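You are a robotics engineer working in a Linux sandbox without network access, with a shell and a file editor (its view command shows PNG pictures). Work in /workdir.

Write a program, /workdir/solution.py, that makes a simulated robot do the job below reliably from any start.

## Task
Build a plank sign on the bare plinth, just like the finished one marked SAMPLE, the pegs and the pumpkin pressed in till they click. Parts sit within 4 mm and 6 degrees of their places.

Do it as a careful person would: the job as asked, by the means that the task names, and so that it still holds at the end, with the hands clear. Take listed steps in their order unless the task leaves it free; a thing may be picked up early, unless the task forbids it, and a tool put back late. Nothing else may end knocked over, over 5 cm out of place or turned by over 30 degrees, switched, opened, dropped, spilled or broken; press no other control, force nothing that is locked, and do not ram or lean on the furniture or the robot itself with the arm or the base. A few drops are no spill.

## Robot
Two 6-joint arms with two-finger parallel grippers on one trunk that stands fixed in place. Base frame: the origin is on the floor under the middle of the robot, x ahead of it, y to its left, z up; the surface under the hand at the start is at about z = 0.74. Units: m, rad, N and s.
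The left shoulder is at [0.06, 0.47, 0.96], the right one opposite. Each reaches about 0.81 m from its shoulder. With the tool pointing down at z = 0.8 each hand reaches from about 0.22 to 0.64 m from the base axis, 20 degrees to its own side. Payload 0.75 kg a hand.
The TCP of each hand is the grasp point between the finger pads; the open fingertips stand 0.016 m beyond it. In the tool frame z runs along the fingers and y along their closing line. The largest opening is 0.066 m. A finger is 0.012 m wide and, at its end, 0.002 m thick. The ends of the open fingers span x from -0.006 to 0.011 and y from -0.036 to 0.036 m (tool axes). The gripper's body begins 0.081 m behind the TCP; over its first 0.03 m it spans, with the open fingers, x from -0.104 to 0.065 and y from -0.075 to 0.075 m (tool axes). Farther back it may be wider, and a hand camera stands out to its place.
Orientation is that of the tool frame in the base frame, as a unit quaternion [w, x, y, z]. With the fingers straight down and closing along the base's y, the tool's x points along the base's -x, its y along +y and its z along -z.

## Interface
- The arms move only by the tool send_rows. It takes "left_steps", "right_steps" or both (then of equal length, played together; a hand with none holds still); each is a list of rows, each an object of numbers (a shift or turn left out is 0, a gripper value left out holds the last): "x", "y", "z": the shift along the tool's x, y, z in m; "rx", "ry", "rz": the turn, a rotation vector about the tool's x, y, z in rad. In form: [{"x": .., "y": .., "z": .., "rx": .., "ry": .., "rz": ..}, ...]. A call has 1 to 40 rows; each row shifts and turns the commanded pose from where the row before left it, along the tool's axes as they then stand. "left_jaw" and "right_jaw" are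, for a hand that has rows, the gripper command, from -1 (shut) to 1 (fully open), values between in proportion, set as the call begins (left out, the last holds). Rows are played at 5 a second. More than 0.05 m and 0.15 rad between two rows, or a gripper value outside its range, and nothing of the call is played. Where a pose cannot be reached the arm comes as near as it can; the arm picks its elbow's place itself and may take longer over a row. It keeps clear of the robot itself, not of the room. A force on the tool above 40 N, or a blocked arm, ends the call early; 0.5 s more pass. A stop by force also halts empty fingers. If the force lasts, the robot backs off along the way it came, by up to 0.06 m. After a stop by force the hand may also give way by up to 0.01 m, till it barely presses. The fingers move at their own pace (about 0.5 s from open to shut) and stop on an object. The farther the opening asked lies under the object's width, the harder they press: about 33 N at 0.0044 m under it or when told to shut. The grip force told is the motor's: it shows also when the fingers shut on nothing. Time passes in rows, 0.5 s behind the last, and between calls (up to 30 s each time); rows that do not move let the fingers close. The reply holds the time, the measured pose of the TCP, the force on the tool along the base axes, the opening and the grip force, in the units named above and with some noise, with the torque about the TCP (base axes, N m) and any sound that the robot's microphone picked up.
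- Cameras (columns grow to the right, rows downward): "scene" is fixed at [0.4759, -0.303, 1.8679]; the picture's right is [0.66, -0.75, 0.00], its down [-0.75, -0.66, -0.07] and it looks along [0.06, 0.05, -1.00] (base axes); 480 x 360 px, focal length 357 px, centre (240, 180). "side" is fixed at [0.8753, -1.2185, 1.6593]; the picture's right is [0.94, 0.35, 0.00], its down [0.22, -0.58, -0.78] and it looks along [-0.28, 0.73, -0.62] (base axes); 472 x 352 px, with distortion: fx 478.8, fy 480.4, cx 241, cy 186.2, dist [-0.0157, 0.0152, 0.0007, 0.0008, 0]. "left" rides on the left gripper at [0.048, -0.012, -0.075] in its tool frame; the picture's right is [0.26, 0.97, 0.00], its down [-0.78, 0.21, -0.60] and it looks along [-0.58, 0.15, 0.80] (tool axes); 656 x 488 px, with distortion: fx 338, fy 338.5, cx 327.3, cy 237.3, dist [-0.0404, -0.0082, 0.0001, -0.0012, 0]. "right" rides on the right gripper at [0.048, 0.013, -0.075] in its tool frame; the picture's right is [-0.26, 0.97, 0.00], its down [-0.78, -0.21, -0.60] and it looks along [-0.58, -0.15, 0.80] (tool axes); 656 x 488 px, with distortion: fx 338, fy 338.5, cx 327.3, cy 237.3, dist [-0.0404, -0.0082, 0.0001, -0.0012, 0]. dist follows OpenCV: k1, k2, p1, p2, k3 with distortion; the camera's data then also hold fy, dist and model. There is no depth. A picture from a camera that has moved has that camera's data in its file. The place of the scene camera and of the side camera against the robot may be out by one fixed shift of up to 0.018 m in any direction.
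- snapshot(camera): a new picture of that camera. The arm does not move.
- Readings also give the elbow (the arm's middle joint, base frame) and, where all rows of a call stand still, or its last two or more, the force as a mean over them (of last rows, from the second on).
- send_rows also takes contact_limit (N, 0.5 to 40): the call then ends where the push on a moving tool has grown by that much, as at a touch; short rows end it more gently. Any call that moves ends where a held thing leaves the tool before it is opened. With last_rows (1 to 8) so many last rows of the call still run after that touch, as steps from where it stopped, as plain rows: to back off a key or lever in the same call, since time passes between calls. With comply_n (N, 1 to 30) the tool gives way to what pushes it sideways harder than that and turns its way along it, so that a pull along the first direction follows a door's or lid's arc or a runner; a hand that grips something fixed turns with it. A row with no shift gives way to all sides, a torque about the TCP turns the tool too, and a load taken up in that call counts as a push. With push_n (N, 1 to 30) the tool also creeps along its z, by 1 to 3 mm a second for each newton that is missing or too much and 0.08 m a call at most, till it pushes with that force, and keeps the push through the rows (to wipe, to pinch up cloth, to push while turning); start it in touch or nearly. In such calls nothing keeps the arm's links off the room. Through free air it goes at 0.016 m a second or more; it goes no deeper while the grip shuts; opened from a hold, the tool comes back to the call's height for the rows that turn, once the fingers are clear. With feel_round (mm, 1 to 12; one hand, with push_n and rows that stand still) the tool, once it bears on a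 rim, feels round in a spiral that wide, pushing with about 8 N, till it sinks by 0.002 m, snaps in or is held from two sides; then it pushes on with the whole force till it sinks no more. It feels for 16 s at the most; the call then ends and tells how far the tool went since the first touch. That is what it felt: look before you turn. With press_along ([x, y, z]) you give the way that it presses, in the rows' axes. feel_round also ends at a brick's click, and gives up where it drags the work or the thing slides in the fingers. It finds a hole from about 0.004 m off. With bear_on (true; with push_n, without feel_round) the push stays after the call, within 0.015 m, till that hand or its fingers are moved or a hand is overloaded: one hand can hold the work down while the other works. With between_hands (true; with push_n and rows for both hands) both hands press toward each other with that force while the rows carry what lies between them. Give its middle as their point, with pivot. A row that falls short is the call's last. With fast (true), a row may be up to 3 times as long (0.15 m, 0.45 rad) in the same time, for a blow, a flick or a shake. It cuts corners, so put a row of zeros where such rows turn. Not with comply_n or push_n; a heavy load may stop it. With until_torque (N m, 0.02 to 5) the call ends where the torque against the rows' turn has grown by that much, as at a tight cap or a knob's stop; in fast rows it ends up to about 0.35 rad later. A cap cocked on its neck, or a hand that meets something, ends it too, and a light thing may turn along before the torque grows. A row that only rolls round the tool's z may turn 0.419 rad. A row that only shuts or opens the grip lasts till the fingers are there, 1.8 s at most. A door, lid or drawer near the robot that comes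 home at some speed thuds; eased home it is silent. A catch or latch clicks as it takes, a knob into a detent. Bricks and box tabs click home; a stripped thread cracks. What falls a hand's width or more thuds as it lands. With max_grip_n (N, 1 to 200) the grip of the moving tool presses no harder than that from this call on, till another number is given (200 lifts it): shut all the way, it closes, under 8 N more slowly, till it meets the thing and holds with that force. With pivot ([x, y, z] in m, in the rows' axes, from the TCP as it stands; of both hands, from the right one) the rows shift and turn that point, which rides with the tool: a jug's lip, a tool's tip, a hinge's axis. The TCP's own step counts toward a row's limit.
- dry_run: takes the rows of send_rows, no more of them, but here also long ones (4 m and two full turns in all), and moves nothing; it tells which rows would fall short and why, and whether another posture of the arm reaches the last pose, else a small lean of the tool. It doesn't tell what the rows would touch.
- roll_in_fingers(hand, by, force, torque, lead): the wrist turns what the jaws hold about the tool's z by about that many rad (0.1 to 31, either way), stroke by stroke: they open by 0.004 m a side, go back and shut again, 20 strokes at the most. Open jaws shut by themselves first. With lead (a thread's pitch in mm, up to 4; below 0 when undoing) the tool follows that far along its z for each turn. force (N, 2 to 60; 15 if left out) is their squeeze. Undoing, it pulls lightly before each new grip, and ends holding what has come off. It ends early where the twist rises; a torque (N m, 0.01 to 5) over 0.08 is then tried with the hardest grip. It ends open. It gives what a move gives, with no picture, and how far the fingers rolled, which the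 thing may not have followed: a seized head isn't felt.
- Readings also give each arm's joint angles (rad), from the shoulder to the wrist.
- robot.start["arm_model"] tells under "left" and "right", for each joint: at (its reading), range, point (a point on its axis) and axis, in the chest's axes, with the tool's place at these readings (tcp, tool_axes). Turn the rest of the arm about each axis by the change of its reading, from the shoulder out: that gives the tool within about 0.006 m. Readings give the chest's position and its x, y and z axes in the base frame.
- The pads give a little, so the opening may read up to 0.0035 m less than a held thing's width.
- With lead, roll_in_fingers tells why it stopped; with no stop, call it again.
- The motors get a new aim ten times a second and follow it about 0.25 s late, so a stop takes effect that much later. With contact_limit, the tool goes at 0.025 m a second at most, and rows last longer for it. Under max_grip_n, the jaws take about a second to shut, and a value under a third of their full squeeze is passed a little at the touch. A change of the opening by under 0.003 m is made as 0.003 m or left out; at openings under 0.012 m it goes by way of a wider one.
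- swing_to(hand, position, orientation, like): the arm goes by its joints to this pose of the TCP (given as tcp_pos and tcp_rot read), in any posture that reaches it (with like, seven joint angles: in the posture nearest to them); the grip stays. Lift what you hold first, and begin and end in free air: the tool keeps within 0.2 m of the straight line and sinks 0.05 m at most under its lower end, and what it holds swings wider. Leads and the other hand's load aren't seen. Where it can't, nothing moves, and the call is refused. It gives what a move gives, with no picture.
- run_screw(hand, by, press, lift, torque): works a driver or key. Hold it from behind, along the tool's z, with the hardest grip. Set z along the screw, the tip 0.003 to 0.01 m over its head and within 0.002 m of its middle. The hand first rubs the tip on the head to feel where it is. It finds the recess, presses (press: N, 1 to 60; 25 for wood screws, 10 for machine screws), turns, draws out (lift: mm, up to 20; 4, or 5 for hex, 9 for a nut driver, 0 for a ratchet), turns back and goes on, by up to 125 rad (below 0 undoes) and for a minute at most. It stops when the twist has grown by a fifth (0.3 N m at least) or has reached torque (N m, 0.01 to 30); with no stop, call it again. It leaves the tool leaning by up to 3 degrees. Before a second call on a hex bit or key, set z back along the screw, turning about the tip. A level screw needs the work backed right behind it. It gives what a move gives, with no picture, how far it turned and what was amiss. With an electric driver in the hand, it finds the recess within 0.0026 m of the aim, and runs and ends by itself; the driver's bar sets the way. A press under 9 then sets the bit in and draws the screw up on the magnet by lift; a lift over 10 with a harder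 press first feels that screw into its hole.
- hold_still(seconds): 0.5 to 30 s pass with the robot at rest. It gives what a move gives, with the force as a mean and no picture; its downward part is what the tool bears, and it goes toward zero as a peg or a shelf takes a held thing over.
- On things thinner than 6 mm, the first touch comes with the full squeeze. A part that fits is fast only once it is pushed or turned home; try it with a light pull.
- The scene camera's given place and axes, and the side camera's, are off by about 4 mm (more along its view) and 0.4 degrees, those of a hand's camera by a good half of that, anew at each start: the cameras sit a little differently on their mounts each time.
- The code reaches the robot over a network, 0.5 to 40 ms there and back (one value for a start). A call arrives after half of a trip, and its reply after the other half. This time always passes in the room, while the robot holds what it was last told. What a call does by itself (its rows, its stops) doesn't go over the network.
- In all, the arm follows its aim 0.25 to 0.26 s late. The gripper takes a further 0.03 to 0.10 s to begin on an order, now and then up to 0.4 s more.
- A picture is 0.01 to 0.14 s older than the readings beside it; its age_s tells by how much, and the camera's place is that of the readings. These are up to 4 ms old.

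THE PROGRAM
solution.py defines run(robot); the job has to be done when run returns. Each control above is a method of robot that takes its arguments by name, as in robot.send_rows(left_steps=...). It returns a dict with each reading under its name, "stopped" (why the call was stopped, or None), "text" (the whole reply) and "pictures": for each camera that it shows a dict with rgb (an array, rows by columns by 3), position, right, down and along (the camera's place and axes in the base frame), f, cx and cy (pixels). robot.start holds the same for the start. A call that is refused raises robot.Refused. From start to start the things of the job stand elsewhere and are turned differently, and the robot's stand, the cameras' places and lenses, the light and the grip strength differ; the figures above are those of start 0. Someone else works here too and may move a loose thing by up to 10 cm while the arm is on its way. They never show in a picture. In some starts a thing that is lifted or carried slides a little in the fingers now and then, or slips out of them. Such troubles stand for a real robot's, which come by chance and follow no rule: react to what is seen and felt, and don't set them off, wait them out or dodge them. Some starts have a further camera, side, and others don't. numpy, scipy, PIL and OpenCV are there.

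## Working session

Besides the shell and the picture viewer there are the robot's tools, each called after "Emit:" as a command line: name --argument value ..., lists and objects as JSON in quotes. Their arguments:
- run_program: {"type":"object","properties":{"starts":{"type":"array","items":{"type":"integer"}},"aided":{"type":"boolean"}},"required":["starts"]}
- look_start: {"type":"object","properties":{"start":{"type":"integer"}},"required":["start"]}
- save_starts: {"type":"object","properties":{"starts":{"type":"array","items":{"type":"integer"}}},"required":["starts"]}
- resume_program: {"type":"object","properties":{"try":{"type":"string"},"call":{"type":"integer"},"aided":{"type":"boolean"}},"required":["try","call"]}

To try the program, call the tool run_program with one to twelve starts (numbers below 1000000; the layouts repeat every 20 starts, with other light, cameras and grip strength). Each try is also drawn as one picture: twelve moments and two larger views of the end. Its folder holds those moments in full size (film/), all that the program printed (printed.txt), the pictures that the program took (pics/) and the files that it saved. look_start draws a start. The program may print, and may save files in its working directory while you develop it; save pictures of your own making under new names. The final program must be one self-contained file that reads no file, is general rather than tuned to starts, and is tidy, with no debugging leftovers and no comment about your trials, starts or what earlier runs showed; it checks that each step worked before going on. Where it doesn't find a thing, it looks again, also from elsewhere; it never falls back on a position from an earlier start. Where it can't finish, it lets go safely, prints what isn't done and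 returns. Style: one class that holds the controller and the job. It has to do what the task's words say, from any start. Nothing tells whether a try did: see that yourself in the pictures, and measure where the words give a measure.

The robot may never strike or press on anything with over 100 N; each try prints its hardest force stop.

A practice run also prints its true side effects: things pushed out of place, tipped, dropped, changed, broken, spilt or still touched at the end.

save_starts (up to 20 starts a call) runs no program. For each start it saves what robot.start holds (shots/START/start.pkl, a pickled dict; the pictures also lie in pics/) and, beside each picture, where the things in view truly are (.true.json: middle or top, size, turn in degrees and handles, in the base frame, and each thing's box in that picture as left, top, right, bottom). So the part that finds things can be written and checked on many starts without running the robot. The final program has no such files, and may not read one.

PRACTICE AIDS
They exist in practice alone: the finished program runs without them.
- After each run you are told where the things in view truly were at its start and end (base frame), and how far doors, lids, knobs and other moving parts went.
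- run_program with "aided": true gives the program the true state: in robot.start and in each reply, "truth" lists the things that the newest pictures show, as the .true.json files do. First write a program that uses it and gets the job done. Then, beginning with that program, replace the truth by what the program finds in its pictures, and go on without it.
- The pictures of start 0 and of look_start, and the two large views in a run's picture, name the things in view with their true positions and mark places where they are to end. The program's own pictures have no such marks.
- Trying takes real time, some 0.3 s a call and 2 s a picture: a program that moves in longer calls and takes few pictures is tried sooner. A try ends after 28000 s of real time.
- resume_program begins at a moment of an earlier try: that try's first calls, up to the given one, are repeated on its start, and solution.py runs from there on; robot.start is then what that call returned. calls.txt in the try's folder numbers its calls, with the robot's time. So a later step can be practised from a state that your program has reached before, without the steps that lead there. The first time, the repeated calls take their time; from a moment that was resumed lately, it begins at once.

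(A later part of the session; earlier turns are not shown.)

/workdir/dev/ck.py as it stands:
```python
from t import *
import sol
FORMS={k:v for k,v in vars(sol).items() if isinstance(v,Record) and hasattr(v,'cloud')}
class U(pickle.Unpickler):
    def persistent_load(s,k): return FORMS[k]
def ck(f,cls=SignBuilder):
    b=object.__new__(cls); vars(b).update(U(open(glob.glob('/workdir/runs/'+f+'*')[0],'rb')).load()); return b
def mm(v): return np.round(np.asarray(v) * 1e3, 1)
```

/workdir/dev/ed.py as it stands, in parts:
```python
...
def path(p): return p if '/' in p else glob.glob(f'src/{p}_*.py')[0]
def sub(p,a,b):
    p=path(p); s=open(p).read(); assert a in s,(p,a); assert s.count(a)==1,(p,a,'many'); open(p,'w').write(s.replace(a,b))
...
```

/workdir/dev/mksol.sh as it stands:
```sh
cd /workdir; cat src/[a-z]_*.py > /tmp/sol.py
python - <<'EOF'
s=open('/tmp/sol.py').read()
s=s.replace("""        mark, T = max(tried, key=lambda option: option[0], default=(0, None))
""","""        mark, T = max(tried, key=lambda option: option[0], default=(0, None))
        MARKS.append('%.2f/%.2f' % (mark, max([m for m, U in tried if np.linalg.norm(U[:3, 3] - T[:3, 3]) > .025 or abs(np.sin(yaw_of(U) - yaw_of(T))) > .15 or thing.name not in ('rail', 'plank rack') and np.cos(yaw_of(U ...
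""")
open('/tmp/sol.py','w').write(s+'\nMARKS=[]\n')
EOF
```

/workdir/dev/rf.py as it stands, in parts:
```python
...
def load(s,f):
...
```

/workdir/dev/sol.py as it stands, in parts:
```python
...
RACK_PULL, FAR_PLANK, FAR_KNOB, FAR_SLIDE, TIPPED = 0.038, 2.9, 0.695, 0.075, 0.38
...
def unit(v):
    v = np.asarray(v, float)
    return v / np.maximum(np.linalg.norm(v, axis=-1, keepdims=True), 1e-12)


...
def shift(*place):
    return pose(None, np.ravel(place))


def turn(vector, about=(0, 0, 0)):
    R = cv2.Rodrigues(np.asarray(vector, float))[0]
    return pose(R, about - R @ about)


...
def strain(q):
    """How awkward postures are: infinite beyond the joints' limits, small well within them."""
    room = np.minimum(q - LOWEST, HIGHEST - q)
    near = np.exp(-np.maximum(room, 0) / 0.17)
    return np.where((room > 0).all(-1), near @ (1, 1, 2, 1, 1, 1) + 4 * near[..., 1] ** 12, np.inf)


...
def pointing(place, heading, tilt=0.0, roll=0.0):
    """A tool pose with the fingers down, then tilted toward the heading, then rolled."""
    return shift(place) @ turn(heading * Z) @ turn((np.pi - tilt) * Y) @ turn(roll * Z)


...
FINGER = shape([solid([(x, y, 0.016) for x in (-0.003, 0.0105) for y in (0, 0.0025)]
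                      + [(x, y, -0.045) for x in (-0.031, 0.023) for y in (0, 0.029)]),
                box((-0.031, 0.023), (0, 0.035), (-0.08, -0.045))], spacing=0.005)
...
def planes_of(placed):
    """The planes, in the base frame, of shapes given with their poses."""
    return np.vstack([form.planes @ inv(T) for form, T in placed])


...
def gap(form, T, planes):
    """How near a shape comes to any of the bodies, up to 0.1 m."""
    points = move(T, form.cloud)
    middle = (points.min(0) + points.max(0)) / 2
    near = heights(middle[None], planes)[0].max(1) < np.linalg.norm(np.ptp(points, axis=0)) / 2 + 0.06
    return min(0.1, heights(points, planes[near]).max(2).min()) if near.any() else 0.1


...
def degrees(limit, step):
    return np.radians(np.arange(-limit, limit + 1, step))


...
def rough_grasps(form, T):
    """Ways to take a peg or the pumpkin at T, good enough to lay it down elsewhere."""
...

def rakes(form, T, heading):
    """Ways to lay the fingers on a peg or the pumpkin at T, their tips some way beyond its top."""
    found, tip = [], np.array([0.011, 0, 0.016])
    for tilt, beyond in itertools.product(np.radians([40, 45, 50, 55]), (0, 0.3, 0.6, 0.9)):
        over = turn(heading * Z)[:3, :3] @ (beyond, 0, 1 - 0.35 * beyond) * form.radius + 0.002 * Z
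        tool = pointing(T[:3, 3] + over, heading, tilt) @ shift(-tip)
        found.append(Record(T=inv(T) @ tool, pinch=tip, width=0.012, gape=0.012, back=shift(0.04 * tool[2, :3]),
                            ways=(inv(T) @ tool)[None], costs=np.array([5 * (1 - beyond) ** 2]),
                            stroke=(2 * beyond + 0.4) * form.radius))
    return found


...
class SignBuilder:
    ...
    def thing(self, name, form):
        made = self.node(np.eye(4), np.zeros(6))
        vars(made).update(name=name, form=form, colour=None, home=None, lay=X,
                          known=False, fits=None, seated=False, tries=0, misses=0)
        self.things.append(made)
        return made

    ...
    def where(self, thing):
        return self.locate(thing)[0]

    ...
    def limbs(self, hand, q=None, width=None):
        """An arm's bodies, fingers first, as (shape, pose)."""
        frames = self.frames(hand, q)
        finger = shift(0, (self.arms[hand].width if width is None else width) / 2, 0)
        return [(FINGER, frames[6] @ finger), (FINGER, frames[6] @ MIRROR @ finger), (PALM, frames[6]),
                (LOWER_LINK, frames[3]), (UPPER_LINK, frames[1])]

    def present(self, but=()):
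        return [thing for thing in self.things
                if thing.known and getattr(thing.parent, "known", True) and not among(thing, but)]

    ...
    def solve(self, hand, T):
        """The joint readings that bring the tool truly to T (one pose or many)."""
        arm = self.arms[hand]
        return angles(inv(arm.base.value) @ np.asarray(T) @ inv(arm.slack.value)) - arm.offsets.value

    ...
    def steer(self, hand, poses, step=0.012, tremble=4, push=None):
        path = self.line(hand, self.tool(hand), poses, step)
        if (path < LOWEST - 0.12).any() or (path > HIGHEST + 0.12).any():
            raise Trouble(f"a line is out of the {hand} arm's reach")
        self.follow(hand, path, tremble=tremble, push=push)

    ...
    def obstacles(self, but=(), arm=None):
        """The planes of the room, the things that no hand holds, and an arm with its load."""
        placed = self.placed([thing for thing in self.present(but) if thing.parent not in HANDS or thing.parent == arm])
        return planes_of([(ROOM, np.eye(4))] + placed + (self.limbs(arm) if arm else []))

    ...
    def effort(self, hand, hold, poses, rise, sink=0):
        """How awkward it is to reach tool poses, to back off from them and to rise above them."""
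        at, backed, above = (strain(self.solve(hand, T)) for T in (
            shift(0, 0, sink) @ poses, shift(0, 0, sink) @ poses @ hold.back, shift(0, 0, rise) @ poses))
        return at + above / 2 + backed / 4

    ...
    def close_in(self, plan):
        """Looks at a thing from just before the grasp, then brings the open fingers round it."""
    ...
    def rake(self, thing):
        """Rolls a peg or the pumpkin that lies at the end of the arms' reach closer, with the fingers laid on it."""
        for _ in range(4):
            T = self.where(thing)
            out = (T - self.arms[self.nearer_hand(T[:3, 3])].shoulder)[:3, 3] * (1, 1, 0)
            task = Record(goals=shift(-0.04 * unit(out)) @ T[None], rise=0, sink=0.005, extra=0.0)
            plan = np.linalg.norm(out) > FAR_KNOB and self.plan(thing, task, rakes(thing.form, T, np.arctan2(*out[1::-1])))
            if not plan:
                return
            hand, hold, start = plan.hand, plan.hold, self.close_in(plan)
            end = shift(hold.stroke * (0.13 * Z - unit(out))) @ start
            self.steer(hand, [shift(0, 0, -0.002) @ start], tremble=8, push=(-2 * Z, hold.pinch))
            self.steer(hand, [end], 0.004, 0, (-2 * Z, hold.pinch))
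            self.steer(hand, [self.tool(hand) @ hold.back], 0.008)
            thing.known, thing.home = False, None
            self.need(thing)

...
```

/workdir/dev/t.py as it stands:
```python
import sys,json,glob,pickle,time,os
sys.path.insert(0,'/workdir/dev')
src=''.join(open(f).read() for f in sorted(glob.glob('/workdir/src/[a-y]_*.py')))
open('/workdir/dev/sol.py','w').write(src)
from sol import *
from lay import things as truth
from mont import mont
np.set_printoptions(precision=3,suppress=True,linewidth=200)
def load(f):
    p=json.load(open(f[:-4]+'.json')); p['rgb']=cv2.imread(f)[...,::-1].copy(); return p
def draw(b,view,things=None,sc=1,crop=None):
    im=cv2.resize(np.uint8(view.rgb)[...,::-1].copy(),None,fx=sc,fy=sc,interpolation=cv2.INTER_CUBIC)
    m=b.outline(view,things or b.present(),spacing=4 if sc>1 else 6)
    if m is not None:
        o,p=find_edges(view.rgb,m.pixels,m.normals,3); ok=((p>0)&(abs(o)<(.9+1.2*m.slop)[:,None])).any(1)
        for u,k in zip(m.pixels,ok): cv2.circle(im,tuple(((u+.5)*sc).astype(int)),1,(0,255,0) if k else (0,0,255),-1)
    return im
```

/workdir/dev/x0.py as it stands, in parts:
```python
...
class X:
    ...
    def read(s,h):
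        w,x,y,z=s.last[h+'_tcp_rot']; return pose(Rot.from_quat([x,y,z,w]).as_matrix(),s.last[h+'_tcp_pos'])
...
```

```bash
cd /workdir && sh dev/mksol.sh; cd dev && cat > t33.py <<'E'
from ck import *
import sol,os
for pat,name in (('052_start148/ck_*mount_peg*','peg'),('063_start236/ck_*mount_peg*','peg'),('063_start247/ck_*mount_pumpkin*','pumpkin'),('070_start267/ck_*mount_pumpkin*','pumpkin')):
  for f in sorted(glob.glob('/workdir/runs/'+pat))[:1]:
   f=os.path.relpath(f,'/workdir/runs')[:-4]
   b=ck(f); t=max([x for x in b.things if x.name==name],key=lambda x:b.where(x)[0,3])
   T0=b.where(t); out=(T0-b.arms['right'].shoulder)[:3,3]*(1,1,0)
   print(f,name,np.round(T0[:3,3],3),'axis',np.round(T0[:3,2],2),'out',np.round(unit(out),2), 'base',np.round(b.arms['right'].base.value[:3,3],3),np.round(b.arms['right'].offsets.value,3))
   for more in (0,0.01,0.02,0.03):
    T=shift(more*unit(out))@T0
    s='   %.3f'%(np.linalg.norm(out)+more)
    for tilt in (45,50,53,56,60):
      best=None
      for beyond in np.arange(-0.6,1.5,0.1):
        tip=np.array([0.011,0,0.016]); h=np.arctan2(*out[1::-1])
        over = turn(h * Z)[:3, :3] @ (beyond, 0, 1 - 0.35 * beyond) * t.form.radius + 0.002 * Z
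        q=b.solve('right',pointing(T[:3,3]+over,h,np.radians(tilt))@shift(-tip))
        if np.isfinite(strain(q)): best=(beyond,q,strain(q))
      s+=' | %d: '%tilt+('%.1f q %.2f %.2f %.2f s%.1f'%(best[0],*best[1][[1,2,4]],best[2]) if best else '-')
    print(s)
E
python3 t33.py
```

```text
052_start148/ck_296_mount_peg peg [ 0.713 -0.241  0.755] axis [ 0.29 -0.95  0.13] out [ 0.94  0.33 -0.  ] base [ 0.05  -0.472  0.959] [ 0.017 -0.    -0.009 -0.056  0.011 -0.071]
   0.692 | 45: 1.4 q 1.13 0.80 0.42 s1.2 | 50: 1.4 q 1.10 0.92 0.24 s1.5 | 53: - | 56: - | 60: -
   0.702 | 45: 1.4 q 1.20 0.67 0.49 s2.9 | 50: 1.4 q 1.14 0.82 0.30 s1.5 | 53: - | 56: - | 60: -
   0.712 | 45: 0.9 q 1.21 0.64 0.51 s4.4 | 50: 1.4 q 1.20 0.70 0.36 s3.7 | 53: 1.4 q 1.18 0.79 0.25 s2.2 | 56: - | 60: -
   0.722 | 45: 0.3 q 1.20 0.63 0.51 s4.0 | 50: 0.9 q 1.21 0.68 0.38 s5.4 | 53: 1.1 q 1.20 0.73 0.28 s4.2 | 56: - | 60: -
063_start236/ck_309_mount_peg peg [ 0.705 -0.115  0.756] axis [-0.3   0.95  0.13] out [ 0.88  0.48 -0.  ] base [ 0.06  -0.466  0.96 ] [-0.012 -0.004  0.003  0.051 -0.033 -0.052]
   0.736 | 45: 0.1 q 1.21 0.62 0.56 s5.5 | 50: 0.6 q 1.21 0.69 0.41 s4.3 | 53: 0.9 q 1.21 0.71 0.33 s5.5 | 56: 1.1 q 1.21 0.75 0.24 s5.8 | 60: -
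   0.746 | 45: -0.5 q 1.21 0.61 0.57 s5.0 | 50: -0.0 q 1.20 0.68 0.42 s3.7 | 53: 0.3 q 1.21 0.71 0.33 s4.6 | 56: 0.5 q 1.21 0.75 0.25 s4.8 | 60: -
   0.756 | 45: - | 50: -0.5 q 1.21 0.65 0.44 s5.6 | 53: -0.3 q 1.20 0.70 0.34 s4.0 | 56: -0.1 q 1.20 0.74 0.25 s4.0 | 60: -
   0.766 | 45: - | 50: - | 53: - | 56: -0.6 q 1.21 0.72 0.27 s5.2 | 60: -
063_start247/ck_077_mount_pumpkin pumpkin [ 0.67  -0.069  0.762] axis [-0.4   0.91  0.12] out [ 0.84  0.55 -0.  ] base [ 0.058 -0.473  0.96 ] [-0.015  0.003 -0.001  0.035  0.042  0.007]
   0.730 | 45: 0.2 q 1.20 0.60 0.51 s3.1 | 50: 0.6 q 1.20 0.66 0.37 s3.1 | 53: 0.8 q 1.20 0.69 0.28 s3.4 | 56: - | 60: -
   0.740 | 45: -0.2 q 1.20 0.59 0.53 s3.3 | 50: 0.2 q 1.20 0.65 0.38 s3.1 | 53: 0.4 q 1.20 0.68 0.29 s3.3 | 56: - | 60: -
   0.750 | 45: -0.6 q 1.20 0.58 0.54 s3.6 | 50: -0.2 q 1.20 0.64 0.39 s3.1 | 53: -0.0 q 1.20 0.67 0.31 s3.3 | 56: 0.2 q 1.20 0.70 0.22 s4.3 | 60: -
   0.760 | 45: - | 50: -0.6 q 1.20 0.63 0.40 s3.2 | 53: -0.4 q 1.20 0.66 0.32 s3.2 | 56: -0.2 q 1.20 0.69 0.23 s4.1 | 60: -
070_start267/ck_072_mount_pumpkin pumpkin [ 0.672 -0.069  0.762] axis [-0.4   0.91  0.11] out [ 0.84  0.55 -0.  ] base [ 0.06  -0.473  0.959] [-0.014  0.003 -0.002  0.033  0.043  0.012]
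   0.731 | 45: 0.2 q 1.20 0.61 0.51 s3.0 | 50: 0.6 q 1.19 0.66 0.37 s3.0 | 53: 0.8 q 1.20 0.70 0.28 s3.3 | 56: - | 60: -
   0.741 | 45: -0.2 q 1.20 0.59 0.53 s3.2 | 50: 0.2 q 1.20 0.65 0.38 s3.0 | 53: 0.4 q 1.20 0.69 0.29 s3.2 | 56: - | 60: -
   0.751 | 45: -0.6 q 1.20 0.58 0.54 s3.5 | 50: -0.2 q 1.20 0.64 0.39 s3.1 | 53: -0.0 q 1.19 0.68 0.30 s3.2 | 56: 0.2 q 1.20 0.70 0.22 s4.1 | 60: -
   0.761 | 45: - | 50: -0.6 q 1.20 0.63 0.40 s3.1 | 53: -0.4 q 1.19 0.67 0.32 s3.1 | 56: -0.2 q 1.20 0.69 0.23 s4.0 | 60: -
```

```bash
cd /workdir && python3 - <<'E'
import pickle,json,glob,numpy as np
for s in range(20):
    f=glob.glob(f'shots/{s}/**/*scene*.true.json',recursive=True)
    d=json.load(open(f[0])); st=pickle.load(open(f'shots/{s}/start.pkl','rb'))
    ch=np.array(st['chest position']); ax=np.array(st['chest axes'])
    sh=[ch+np.array(st['arm_model'][h][0]['point'] if isinstance(st['arm_model'][h],list) else st['arm_model'][h]['joints'][0]['point'])@ax for h in ('left','right')]
    items=d if isinstance(d,list) else d.get('things',d)
    o=[]
    for it in items:
        if 'pumpkin' in it['name']:
            m=np.array(it.get('middle',it.get('top')))
            o.append('%s %.3f'%(it['name'][:6],min(np.linalg.norm((m-x)[:2]) for x in sh)))
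    print(s,o)
E
```

```text
Traceback (most recent call last):
  File "<stdin>", line 6, in <module>
KeyError: 'joints'
```

```bash
cd /workdir/dev && cat ed.py && cat > e_.py <<'E'
from ed import *
sub('b_shapes', '''    for tilt, beyond in itertools.product(np.radians([40, 45, 50, 55]), (0, 0.3, 0.6, 0.9)):''',
 '''    for tilt, beyond in itertools.product(np.radians([40, 46, 50, 53, 56]), np.linspace(0, 1, 6)):''')
sub('b_shapes', '''costs=np.array([5 * (1 - beyond) ** 2]),''', '''costs=np.array([10 * (1 - beyond) ** 2]),''')
sub('i_handling', '''            task = Record(goals=shift(-0.04 * unit(out)) @ T[None], rise=0, sink=0.005, extra=0.0)
            plan = np.linalg.norm(out) > FAR_KNOB and self.plan(thing, task, rakes(thing.form, T, np.arctan2(*out[1::-1])))
            if not plan:
                return
            hand, hold, start = plan.hand, plan.hold, self.close_in(plan)
            end = shift(hold.stroke * (0.13 * Z - unit(out))) @ start
            self.steer(hand, [shift(0, 0, -0.002) @ start], tremble=8, push=(-2 * Z, hold.pinch))
            self.steer(hand, [end], 0.004, 0, (-2 * Z, hold.pinch))
''', '''            task, holds = Record(goals=T[None], rise=0, sink=0.005, extra=0.0), rakes(thing.form, T, out)
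            plan = np.linalg.norm(out) > FAR_KNOB and self.plan(thing, task, holds)
            if not plan:
                return
            hand, hold, start = plan.hand, plan.hold, self.close_in(plan)
            end = shift(hold.stroke * (0.1 * Z - unit(out))) @ start @ turn(3 * hold.stroke * Y, hold.pinch)
            self.steer(hand, [shift(0, 0, -0.002) @ start], tremble=8, push=(-2 * Z, hold.pinch))
            self.steer(hand, [end], 0.004, 0, (-2 * Z, hold.pinch))
''')
sub('b_shapes', '''def rakes(form, T, heading):
    """Ways to lay the fingers on a peg or the pumpkin at T, their tips some way beyond its top."""
    found, tip = [], np.array([0.011, 0, 0.016])
''', '''def rakes(form, T, out):
    """Ways to lay the fingers on a peg or the pumpkin at T, their tips some way out beyond its top."""
    found, tip, heading = [], np.array([0.011, 0, 0.016]), np.arctan2(out[1], out[0])
''')
sub('b_shapes', '''        over = turn(heading * Z)[:3, :3] @ (beyond, 0, 1 - 0.35 * beyond) * form.radius + 0.002 * Z
''', '''        over = (beyond * unit(out) + (1 - 0.35 * beyond) * Z) * form.radius + 0.002 * Z
''')
E
python3 e_.py; cd ..; sh dev/mksol.sh; cd dev; cat > t32.py <<'E'
from ck import *
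import sol,os
for pat,name in (('052_start148/ck_*mount_peg*','peg'),('063_start236/ck_*mount_peg*','peg'),('070_start267/ck_*mount_pumpkin*','pumpkin')):
  for f in sorted(glob.glob('/workdir/runs/'+pat))[:1]:
   f=os.path.relpath(f,'/workdir/runs')[:-4]
   for more in (-0.03,-0.015,0,0.01,0.02):
    b=ck(f); t=max([x for x in b.things if x.name==name],key=lambda x:b.where(x)[0,3])
    T=b.where(t); out=(T-b.arms['right'].shoulder)[:3,3]*(1,1,0); t.value=T=shift(more*unit(out))@T
    task = Record(goals= T[None], rise=0, sink=0.005, extra=0.0)
    p=b.plan(t,task,rakes(t.form,T,out))
    s=''
    if p:
        W=T@p.way; q=b.solve(p.hand,W); hold=p.hold
        end = shift(hold.stroke * (0.1 * Z - unit(out))) @ W @ turn(3 * hold.stroke * Y, hold.pinch)
        s=('cost %.1f stroke %.0f tilt %.0f'%(p.cost,p.hold.stroke*1e3,np.degrees(np.arccos(-W[2,2]))),q[[1,2,4]],'end tilt %.0f'%np.degrees(np.arccos(-end[2,2])),b.solve(p.hand,end)[[1,2,4]],'finger gap',mm(gap(FINGER,W@shift(0,.006,0),planes_of([(t.form,T)]))))
    print(f[:12],name,'dist %.3f'%(np.linalg.norm(out)+more),*s)
# rough grasps by distance and yaw
for pat,name in (('063_start236/ck_*mount_peg*','peg'),('070_start267/ck_*mount_pumpkin*','pumpkin')):
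   f=os.path.relpath(sorted(glob.glob('/workdir/runs/'+pat))[0],'/workdir/runs')[:-4]
   for d in (0.66,0.675,0.69,0.705,0.72):
    row=[]
    for yaw in range(0,360,30):
      b=ck(f); t=max([x for x in b.things if x.name==name],key=lambda x:b.where(x)[0,3])
      T=b.where(t); out=(T-b.arms['right'].shoulder)[:3,3]*(1,1,0)
      T=shift((d-np.linalg.norm(out))*unit(out))@T
      a=np.arctan2(out[1],out[0])+np.radians(yaw)-np.arctan2(T[1,2],T[0,2])
      t.value=T=turn(a*Z,T[:3,3])@T
      for o in b.things:
          if o is not t and o.form.pieces: o.known=False
      p=b.plan(t,Record(goals=shift(0,0,0.04)@T[None],rise=0,sink=0,extra=0.0),rough_grasps(t.form,T))
      row.append('%4.1f'%p.cost if p else '   -')
    print(name,d,*row)
E
time python3 t32.py
```

```text
import os; os.chdir('/workdir')
import glob
def path(p): return p if '/' in p else glob.glob(f'src/{p}_*.py')[0]
def sub(p,a,b):
    p=path(p); s=open(p).read(); assert a in s,(p,a); assert s.count(a)==1,(p,a,'many'); open(p,'w').write(s.replace(a,b))
def cut(p,a,z,b):
    "replace from the start of a up to the start of z (or the end) by b"
    p=path(p); s=open(p).read(); i=s.index(a); j=s.index(z,i+1) if z else len(s); open(p,'w').write(s[:i]+b+s[j:])
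052_start148 peg dist 0.662 cost 1.9 stroke 35 tilt 40 [1.03  0.958 0.546] end tilt 34 [0.929 1.104 0.58 ] finger gap 5.0
052_start148 peg dist 0.677 cost 2.4 stroke 35 tilt 45 [1.06  0.939 0.48 ] end tilt 39 [0.951 1.099 0.504] finger gap 5.0
052_start148 peg dist 0.692 cost 3.0 stroke 35 tilt 50 [1.1   0.906 0.43 ] end tilt 44 [0.979 1.085 0.439] finger gap 4.9
052_start148 peg dist 0.702 cost 3.6 stroke 35 tilt 55 [1.126 0.905 0.385] end tilt 49 [0.997 1.099 0.38 ] finger gap 4.4
052_start148 peg dist 0.712 cost 4.7 stroke 25 tilt 55 [1.149 0.85  0.403] end tilt 51 [1.048 1.006 0.397] finger gap 3.7
063_start236 peg dist 0.706 cost 4.1 stroke 35 tilt 55 [1.163 0.835 0.607] end tilt 49 [1.023 1.052 0.581] finger gap 2.5
063_start236 peg dist 0.721 cost 8.9 stroke 16 tilt 55 [1.194 0.758 0.634] end tilt 52 [1.12  0.878 0.618] finger gap 1.6
063_start236 peg dist 0.736
063_start236 peg dist 0.746
063_start236 peg dist 0.756
070_start267 pumpkin dist 0.701 cost 4.5 stroke 36 tilt 55 [1.163 0.78  0.643] end tilt 49 [1.007 1.025 0.607] finger gap 3.6
070_start267 pumpkin dist 0.716 cost 9.8 stroke 9 tilt 55 [1.181 0.727 0.67 ] end tilt 53 [1.134 0.805 0.658] finger gap 2.7
070_start267 pumpkin dist 0.731
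070_start267 pumpkin dist 0.741
070_start267 pumpkin dist 0.751
peg 0.66  1.7  2.0  2.6  3.9  2.9  2.0  1.7  2.0  2.6  3.9  2.9  2.0
peg 0.675  2.4  2.3  3.0  4.5  3.1  2.8  2.4  2.3  3.0  4.5  3.1  2.8
peg 0.69  3.0  2.7  3.6  6.0  4.4  3.3  3.0  2.7  3.6  6.0  4.4  3.3
peg 0.705  3.2  3.4  4.5    -  4.7  3.6  3.2  3.4  4.5    -  4.7  3.6
peg 0.72  4.2  4.6  5.6    -  6.1  4.7  4.2  4.6  5.6    -  6.1  4.7
pumpkin 0.66  2.3  2.7  3.7  4.0  2.6  2.0  2.3  2.7  3.7  4.0  2.6  2.0
pumpkin 0.675  3.3    -    -  5.2  3.0  2.4  3.3    -    -  5.2  3.0  2.4
pumpkin 0.69  4.0    -    -    -  3.7  3.1  4.0    -    -    -  3.7  3.1
pumpkin 0.705  5.6    -    -    -  5.4  4.8  5.6    -    -    -  5.4  4.8
pumpkin 0.72    -    -    -    -    -    -    -    -    -    -    -    -Traceback (most recent call last):
  File "/workdir/dev/e_.py", line 2, in <module>
    sub('b_shapes', '''    for tilt, beyond in itertools.product(np.radians([40, 45, 50, 55]), (0, 0.3, 0.6, 0.9)):''',
    ~~~^^^^^^^^^^^^^^^^^^^^^^^^^^^^^^^^^^^^^^^^^^^^^^^^^^^^^^^^^^^^^^^^^^^^^^^^^^^^^^^^^^^^^^^^^^^^^^^^^^^^^^^^^^^^^^^^
     '''    for tilt, beyond in itertools.product(np.radians([40, 46, 50, 53, 56]), np.linspace(0, 1, 6)):''')
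     ^^^^^^^^^^^^^^^^^^^^^^^^^^^^^^^^^^^^^^^^^^^^^^^^^^^^^^^^^^^^^^^^^^^^^^^^^^^^^^^^^^^^^^^^^^^^^^^^^^^^^^^^^
  File "/workdir/dev/ed.py", line 5, in sub
    p=path(p); s=open(p).read(); assert a in s,(p,a); assert s.count(a)==1,(p,a,'many'); open(p,'w').write(s.replace(a,b))
  File "/workdir/dev/ed.py", line 3, in path
    def path(p): return p if '/' in p else glob.glob(f'src/{p}_*.py')[0]
                                           ~~~~~~~~~~~~~~~~~~~~~~~~~~^^^
IndexError: list index out of range

real	0m41.862s
user	0m56.119s
sys	0m0.164s
```

```bash
cd /workdir/dev && sed -i "s/sub('b_shapes'/sub('b'/; s/sub('i_handling'/sub('i'/" e_.py && python3 e_.py; cd ..; sh dev/mksol.sh; cd dev; python3 - <<'E'
s=open('t32.py').read()
exec(s[:s.index('# rough')])
f=os.path.relpath(sorted(glob.glob('/workdir/runs/070_start267/ck_*mount_pumpkin*'))[0],'/workdir/runs')[:-4]
for yaw in (30,150):
      d=0.69
      b=ck(f); t=b.pumpkin
      T=b.where(t); out=(T-b.arms['right'].shoulder)[:3,3]*(1,1,0)
      T=shift((d-np.linalg.norm(out))*unit(out))@T
      a=np.arctan2(out[1],out[0])+np.radians(yaw)-np.arctan2(T[1,2],T[0,2])
      t.value=T=turn(a*Z,T[:3,3])@T
      print([(o.name,np.round(b.where(o)[:3,3],3)) for o in b.present() if o.form.pieces or o is b.plinth])
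      for o in b.things:
          if o is not t and o.form.pieces: o.known=False
      hs=rough_grasps(t.form,T)
      es=sorted(((float(h.costs[0]+b.effort('right',h,T@h.ways,0.055)[0]),i) for i,h in enumerate(hs)))[:8]
      planes=b.obstacles(but=[t])
      for e,i in es:
          W=T@hs[i].T; q=b.solve('right',W); L=b.limbs('right',q,hs[i].gape)
          print(yaw,'%.1f'%e,'tilt %.0f head %.0f'%(np.degrees(np.arccos(-W[2,2])),np.degrees(np.arctan2(W[1,2],W[0,2])-np.arctan2(out[1],out[0]))),mm([gap(*l,planes) for l in L[:4]]),mm(gap(*L[2],planes_of([(t.form,T)]))))
E
grep -n "def present" -A4 ../src/*.py
```

```text
052_start148 peg dist 0.662 cost 2.1 stroke 38 tilt 40 [1.005 1.013 0.422] end tilt 34 [0.905 1.151 0.496] finger gap 4.9
052_start148 peg dist 0.677 cost 2.5 stroke 38 tilt 40 [1.072 0.875 0.492] end tilt 34 [0.962 1.035 0.554] finger gap 4.9
052_start148 peg dist 0.692 cost 3.3 stroke 38 tilt 46 [1.089 0.891 0.353] end tilt 40 [0.971 1.065 0.412] finger gap 4.7
052_start148 peg dist 0.702 cost 3.9 stroke 38 tilt 46 [1.141 0.785 0.408] end tilt 40 [1.011 0.981 0.454] finger gap 4.7
052_start148 peg dist 0.712 cost 5.0 stroke 38 tilt 50 [1.16  0.785 0.32 ] end tilt 44 [1.022 0.994 0.361] finger gap 4.5
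063_start236 peg dist 0.706 cost 3.6 stroke 38 tilt 46 [1.114 0.847 0.411] end tilt 40 [0.992 1.027 0.466] finger gap 2.0
063_start236 peg dist 0.721 cost 4.8 stroke 38 tilt 50 [1.159 0.792 0.351] end tilt 44 [1.023 0.997 0.394] finger gap 1.7
063_start236 peg dist 0.736 cost 7.9 stroke 25 tilt 53 [1.179 0.772 0.298] end tilt 49 [1.078 0.929 0.318] finger gap 1.4
063_start236 peg dist 0.746 cost 12.8 stroke 19 tilt 56 [1.196 0.765 0.236] end tilt 53 [1.114 0.895 0.245] finger gap 0.3
063_start236 peg dist 0.756
070_start267 pumpkin dist 0.701 cost 9.1 stroke 18 tilt 40 [1.074 0.811 0.518] end tilt 37 [1.016 0.898 0.544] finger gap 1.1
070_start267 pumpkin dist 0.716
070_start267 pumpkin dist 0.731
070_start267 pumpkin dist 0.741
070_start267 pumpkin dist 0.751
[('plinth', array([0.359, 0.036, 0.74 ])), ('peg', array([ 0.582, -0.142,  0.756])), ('peg', array([ 0.491, -0.103,  0.756]))]
30 1.8 tilt 50 head 27 [ 8.5  8.5 23.2  4. ] 34.9
30 1.8 tilt 46 head 27 [ 8.1  8.1 30.   3.6] 36.6
30 1.9 tilt 54 head 27 [ 8.9  8.9 16.3 -3.7] 36.3
30 1.9 tilt 40 head 17 [ 7.7  7.7 40.2 -1.6] 38.3
30 2.1 tilt 46 head 17 [ 8.1  8.1 30.  -2.2] 36.0
30 2.2 tilt 46 head 27 [12.2 12.2 34.1  5.9] 40.2
30 2.2 tilt 50 head 27 [12.2 12.2 26.9  4.1] 38.9
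30 2.2 tilt 54 head 27 [12.3 12.3 19.7 -4.4] 40.6
[('plinth', array([0.359, 0.036, 0.74 ])), ('peg', array([ 0.582, -0.142,  0.756])), ('peg', array([ 0.491, -0.103,  0.756]))]
150 1.8 tilt 46 head -23 [ 8.1  8.1 30.   2.5] 37.6
150 1.9 tilt 50 head -23 [ 8.5  8.5 23.2  4. ] 39.4
150 2.0 tilt 54 head -23 [ 8.9  8.9 16.3  2.5] 39.5
150 2.0 tilt 40 head -23 [ 7.7  7.7 40.2  1.1] 37.3
150 2.0 tilt 40 head -13 [ 7.7  7.7 40.2  0.4] 37.6
150 2.1 tilt 54 head -33 [ 8.9  8.9 16.3 12.3] 39.4
150 2.1 tilt 50 head -33 [ 8.5  8.5 23.2 10.5] 39.8
150 2.2 tilt 46 head -23 [12.2 12.2 34.1  6.7] 41.1
../src/d_state.py:134:    def present(self, but=()):
../src/d_state.py-135-        return [thing for thing in self.things
../src/d_state.py-136-                if thing.known and getattr(thing.parent, "known", True) and not among(thing, but)]
../src/d_state.py-137-
../src/d_state.py-138-    def placed(self, things):
```

```bash
cd /workdir/dev && python3 - <<'E'
s=open('t32.py').read()
s=s.replace("b=ck(f); t=max","b=ck(f); [setattr(p,'known',False) for p in b.posts if not p.seated]; t=max")
s=s.replace("for o in b.things:\n          if o is not t and o.form.pieces: o.known=False\n      ","")
s=s.replace("Record(goals=shift(0,0,0.04)@T[None],rise=0,sink=0,extra=0.0)","Record(goals=T[None],rise=0,sink=0.005,extra=0.0)")
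open('t32.py','w').write(s)
E
time python3 t32.py; sed -n 1,200p dbg.py; cat x2.py
```

```text
052_start148 peg dist 0.662 cost 2.1 stroke 38 tilt 40 [1.005 1.013 0.422] end tilt 34 [0.905 1.151 0.496] finger gap 4.9
052_start148 peg dist 0.677 cost 2.5 stroke 38 tilt 40 [1.072 0.875 0.492] end tilt 34 [0.962 1.035 0.554] finger gap 4.9
052_start148 peg dist 0.692 cost 3.3 stroke 38 tilt 46 [1.089 0.891 0.353] end tilt 40 [0.971 1.065 0.412] finger gap 4.7
052_start148 peg dist 0.702 cost 3.9 stroke 38 tilt 46 [1.141 0.785 0.408] end tilt 40 [1.011 0.981 0.454] finger gap 4.7
052_start148 peg dist 0.712 cost 5.0 stroke 38 tilt 50 [1.16  0.785 0.32 ] end tilt 44 [1.022 0.994 0.361] finger gap 4.5
063_start236 peg dist 0.706 cost 3.6 stroke 38 tilt 46 [1.114 0.847 0.411] end tilt 40 [0.992 1.027 0.466] finger gap 2.0
063_start236 peg dist 0.721 cost 4.8 stroke 38 tilt 50 [1.159 0.792 0.351] end tilt 44 [1.023 0.997 0.394] finger gap 1.7
063_start236 peg dist 0.736 cost 7.9 stroke 25 tilt 53 [1.179 0.772 0.298] end tilt 49 [1.078 0.929 0.318] finger gap 1.4
063_start236 peg dist 0.746 cost 12.8 stroke 19 tilt 56 [1.196 0.765 0.236] end tilt 53 [1.114 0.895 0.245] finger gap 0.3
063_start236 peg dist 0.756
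070_start267 pumpkin dist 0.701 cost 3.8 stroke 54 tilt 46 [1.117 0.797 0.385] end tilt 37 [0.944 1.05  0.467] finger gap 2.5
070_start267 pumpkin dist 0.716 cost 5.2 stroke 45 tilt 50 [1.134 0.794 0.301] end tilt 42 [0.976 1.029 0.36 ] finger gap 1.6
070_start267 pumpkin dist 0.731 cost 7.8 stroke 36 tilt 53 [1.165 0.755 0.257] end tilt 47 [1.024 0.97  0.291] finger gap 1.5
070_start267 pumpkin dist 0.741 cost 12.4 stroke 27 tilt 53 [1.195 0.687 0.294] end tilt 48 [1.078 0.873 0.308] finger gap 1.3
070_start267 pumpkin dist 0.751 cost 17.3 stroke 18 tilt 56 [1.201 0.701 0.222] end tilt 53 [1.116 0.837 0.226] finger gap 1.0
peg 0.66  2.2  2.5  3.3  4.6  3.5  2.5  2.2  2.5  3.3  4.6  3.5  2.5
peg 0.675  2.9  3.1  3.8  5.3  3.9  3.4  2.9  3.1  3.8  5.3  3.9  3.4
peg 0.69  3.9  3.5  4.2  6.7  5.3  4.3  3.9  3.5  4.2  6.7  5.3  4.3
peg 0.705  4.3  4.2  5.2    -  5.7  4.7  4.3  4.2  5.2    -  5.7  4.7
peg 0.72  5.4  5.4  6.5    -  7.1  5.7  5.4  5.4  6.5    -  7.1  5.7
pumpkin 0.66  2.3  2.6  3.5  4.9  3.8  2.6  2.3  2.6  3.5  4.9  3.8  2.6
pumpkin 0.675  3.2  3.0  3.8  5.3  4.0  3.0  3.2  3.0  3.8  5.3  4.0  3.0
pumpkin 0.69  3.7  4.0  4.9  6.5  4.6  3.6  3.7  4.0  4.9  6.5  4.6  3.6
pumpkin 0.705  4.7  5.1  6.1    -  5.6  4.6  4.7  5.1  6.1    -  5.6  4.6
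pumpkin 0.72  6.0  7.3 10.1    -  7.3  6.1  6.0  7.3 10.1    -  7.3  6.1


# ================================================================ development only
import time as _time, pickle as _pickle, io as _io, traceback as _tb, os as _os
np.set_printoptions(precision=3, suppress=True, linewidth=200)
_FORMS = {k: v for k, v in list(globals().items()) if isinstance(v, Record) and hasattr(v, 'cloud')}
_LOG = []


def L(*a):
    _LOG.append(' '.join(('%.3f' % x) if isinstance(x, (float, np.floating)) else str(x) for x in a))


class _P(_pickle.Pickler):
    def persistent_id(self, o):
        if isinstance(o, Record):
            return next((k for k, v in _FORMS.items() if v is o), None)


class _U(_pickle.Unpickler):
    def persistent_load(self, k):
        return _FORMS[k]


class Spy:
    def __init__(s, robot):
        s.r, s.start, s.Refused, s.n, s.truth, s.t = robot, robot.start, robot.Refused, 0, {}, 0

    def __getattr__(s, name):
        def call(**k):
            s.n += 1
            r = getattr(s.r, name)(**k)
            s.t = r.get('time_s', s.t)
            if r.get('truth'): s.truth = r['truth']
            if r.get('stopped'): L('   STOP', s.n, r['stopped'])
            if r.get('heard'): L('   HEARD', s.n, r['heard'])
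            return r
        return call


def mm(v): return np.round(np.asarray(v) * 1e3, 1)
def err(A, B):
    d = untwist(inv(A) @ B); return '%s mm %s deg' % (mm(d[:3]), np.round(np.degrees(d[3:]), 1))


class Debug(SignBuilder):
    def __init__(self, robot, state=None):
        if state is None:
            super().__init__(Spy(robot))
        else:
            self.robot = Spy(robot); d = _U(open(state, 'rb')).load(); self.robot.n = d.pop('_n'); vars(self).update(d)
            self.take_in(robot.start)
            for a in self.arms.values():
                for k, v in dict(bias=np.zeros(6), give=np.zeros(6), gain=.9).items(): vars(a).setdefault(k, v)

    def save(self, name):
        d = {k: v for k, v in vars(self).items() if k not in ('robot', 'last')}; d['trouble'] = None; d['_n'] = self.robot.n
        d['reading'] = {k: v for k, v in d['reading'].items() if k != 'pictures'}
        with open('ck_%03d_%s.pkl' % (self.robot.n, name), 'wb') as f: _P(f).dump(d)

    def draw(self, view, things=None):
        im = np.uint8(view.rgb)[..., ::-1].copy(); m = self.outline(view, things or self.present(), spacing=6)
        if m is not None:
            o, p = find_edges(view.rgb, m.pixels, m.normals, 3); ok = ((p > 0) & (abs(o) < (.9 + 1.2 * m.slop)[:, None])).any(1)
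            for u, k in zip(m.pixels, ok): cv2.circle(im, tuple((u + .5).astype(int)), 1, (0, 255, 0) if k else (0, 0, 255), -1)
        cv2.imwrite('v%03d_%s.jpg' % (self.robot.n, view.camera), im)

    def study(self, view):
        C = self.eye(view)[0]
        if view.camera != 'scene' and KEEP: self.save('pre'); _pickle.dump((view.camera, view.lens), open('pic_%03d.pkl' % self.robot.n, 'wb'))
        super().study(view)
        d = untwist(inv(C) @ self.eye(view)[0])
        L('  see', self.robot.n, view.camera, 'd %.1fmm %.1fdeg' % (np.linalg.norm(d[:3]) * 1e3, np.degrees(np.linalg.norm(d[3:]))),
          'ok:', sum(t.fits is True for t in self.present()), 'bad:', [t.name for t in self.present() if t.fits is False])
        self.draw(view)
        return view


    def attempt(self, step, *things):
        r = super().attempt(step, *things)
        if not r and self.trouble is not getattr(self, 'last', 0):
            self.last = self.trouble; TROUBLES.append('%d:%s' % (self.robot.n, str(self.trouble)[:70]))
            L('!!', self.robot.n, self.trouble, '@', '>'.join(f.name for f in _tb.extract_tb(self.trouble.__traceback__) if f.name not in ('f', 'attempt')))
        return r

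    def state(self, hand):
        a = self.arms[hand]
        return 'F', np.round(self.reading[hand + '_force']).astype(int), 'lead', np.round(mm(a.sent - a.q - friction(a.q)[0] - a.bias)).astype(int), 'w %.1f' % (a.width * 1e3)

    def guide(self, thing, poses, step=0.004, force=0, point=(0, 0, 0), **k):
        if SOFT and thing.form.pieces and force in (8, 12, 15): return
        r = super().guide(thing, poses, step, force, point, **k)
        R = self.where(self.plinth)[:3, :3]
        L('  guide', self.robot.n, 'f', force, 'miss', mm(self.miss(thing, poses[-1], point) @ R),
          'rot', np.round(np.degrees(untwist(self.where(thing) @ inv(poses[-1]))[3:] @ R), 1), *self.state(thing.parent))
        if FILM and force < 5 and thing.name in ("plank", "rail"): self.draw(self.snap(OTHER[thing.parent]))
        return r

    def settle(self, hand, T, *a, **k):
        n = self.robot.n; r = super().settle(hand, T, *a, **k)
        L('  settle', self.robot.n, 'tries', self.robot.n - n, 'left %.1f' % (r * 1e3))
        return r

    def steer(self, hand, poses, step=0.012, tremble=4, push=None):
        super().steer(hand, poses, step, tremble, push)
        if push and not self.arms[hand].held:
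            L('  push', self.robot.n, 'f', -push[0][2], 'miss', mm(move(self.tool(hand), push[1]) - move(poses[-1], push[1])), 'z %.1f' % (1e3 * move(self.tool(hand), push[1])[2]))
            if FILM: self.draw(self.snap(hand))

    def jaws(self, hand, width):
        super().jaws(hand, width)
        if width == 0: L('  shut', self.robot.n, 'w %.1f' % (self.arms[hand].width * 1e3), 'grip', self.reading[hand + '_gripper_force'])

    def watch(self, thing, partners, points, goal, within):
        before = thing.value
        try: super().watch(thing, partners, points, goal, within)
        finally: L('  watch', self.robot.n, 'in hand', err(before, thing.value), 'scatter', [float(mm(self.scatter(self.drift(thing, p, x)[:2]))) for p, x in zip(partners, points)])

    def take_hold(self, plan):
        h = plan.hold
        L('  hold', plan.hand, 'cost %.1f' % getattr(plan, 'cost', 0), 'at', mm(move(h.T, h.pinch)), 'z', np.round(h.T[:3, 2], 2), 'y', np.round(h.T[:3, 1], 2), 'skew %.0f' % np.degrees(np.arcsin(abs((self.where(plan.thing) @ plan.way)[2, 1]))))
        super().take_hold(plan)
        if FILM: self.draw(self.snap(plan.hand))

    def mount(self, thing):
        L('> mount', thing.name, '@%d t=%.0f' % (self.robot.n, self.robot.t)); self.save('mount_' + thing.name)
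        super().mount(thing)
        self.true_sign([thing])

    def true_sign(self, things=None):
        T = self.robot.truth; T = T.get('things', []) if isinstance(T, dict) else T
        P = [t for t in T if 'bare' in t['name']]
        for thing in things or []:
            L('  est', thing.name, thing.fits, err(self.nearest_goal(thing), self.where(thing)))
        if P:
            P = flat(*P[0]['centre'][:2], np.radians(P[0]['yaw']))
            for t in T:
                c = move(inv(P), t['centre'])
                if abs(c[0]) < .14 and abs(c[1]) < .06 and 'bare' not in t['name'] and (things is None or min(np.linalg.norm(self.middle(x) - t['centre']) for x in things) < .025):
                    L('  true', t['name'], np.round(mm(c)), round(np.degrees(wrap(np.radians(t['yaw']) - yaw_of(P)))), t['tilt'])

    def nearest_goal(self, thing):
        W = self.where(thing)
        return min(self.task(thing).goals, key=lambda G: np.linalg.norm((G - W) * (.05, .05, .05, 1)))


KEEP = FILM = SOFT = False
TROUBLES = []


def traced(name, show=None):
    def f(self, *a, **k):
        t0, n0 = _time.process_time(), self.robot.n
        names = [getattr(x, 'name', x) for x in a if isinstance(x, str) or hasattr(x, 'name')]
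        L('>', name, *names, '@%d t=%.0f' % (n0, self.robot.t))
        if name in CHECKPOINTS: self.save(name)
        try:
            r = getattr(SignBuilder, name)(self, *a, **k)
        except Exception as e:
            L('!', name, repr(e)); raise
        if show: L('<', name, show(self, r, *a), 'cpu %.1f' % (_time.process_time() - t0))
        return r
    if hasattr(SignBuilder, name): setattr(Debug, name, f)


CHECKPOINTS = ('drag', 'draw_near')
for _n in ('survey', 'search', 'sort_planks', 'find_groove', 'draw_near', 'draw_rack', 'drag', 'park', 'pick', 'recover', 'release', 'thumb'):
    traced(_n)
traced('find', lambda s, r, v, t, *a: (r, s.where(t)[:3, 3], round(np.degrees(yaw_of(s.where(t))))))
traced('orient'); traced('at_home', lambda s, r, t: r)
traced('fit_part', lambda s, r, v, t, *a: (r, s.where(t)[:3, 3], s.where(t)[:3, 2]))


def guarded(robot, body, state=None):
    t0 = _time.time(); b = Debug(robot, state)
    try:
        body(b)
    except Exception:
        L(' > '.join(f.name for f in _tb.extract_tb(__import__('sys').exc_info()[2])[2:]), _tb.format_exc().split('\n')[-4:]); print(_tb.format_exc().split('\n')[-2][:200])
    b.save('end'); print(TROUBLES[:12])
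    print('calls', b.robot.n, 'sim %.0f real %.0f cpu %.0f' % (b.robot.t, _time.time() - t0, _time.process_time()))
    open('log.txt', 'w').write('\n'.join(_LOG) + '\n')

FILM = False
def run(robot):
    guarded(robot, lambda b: b.run())
real	0m51.846s
user	1m14.765s
sys	0m0.155s
```

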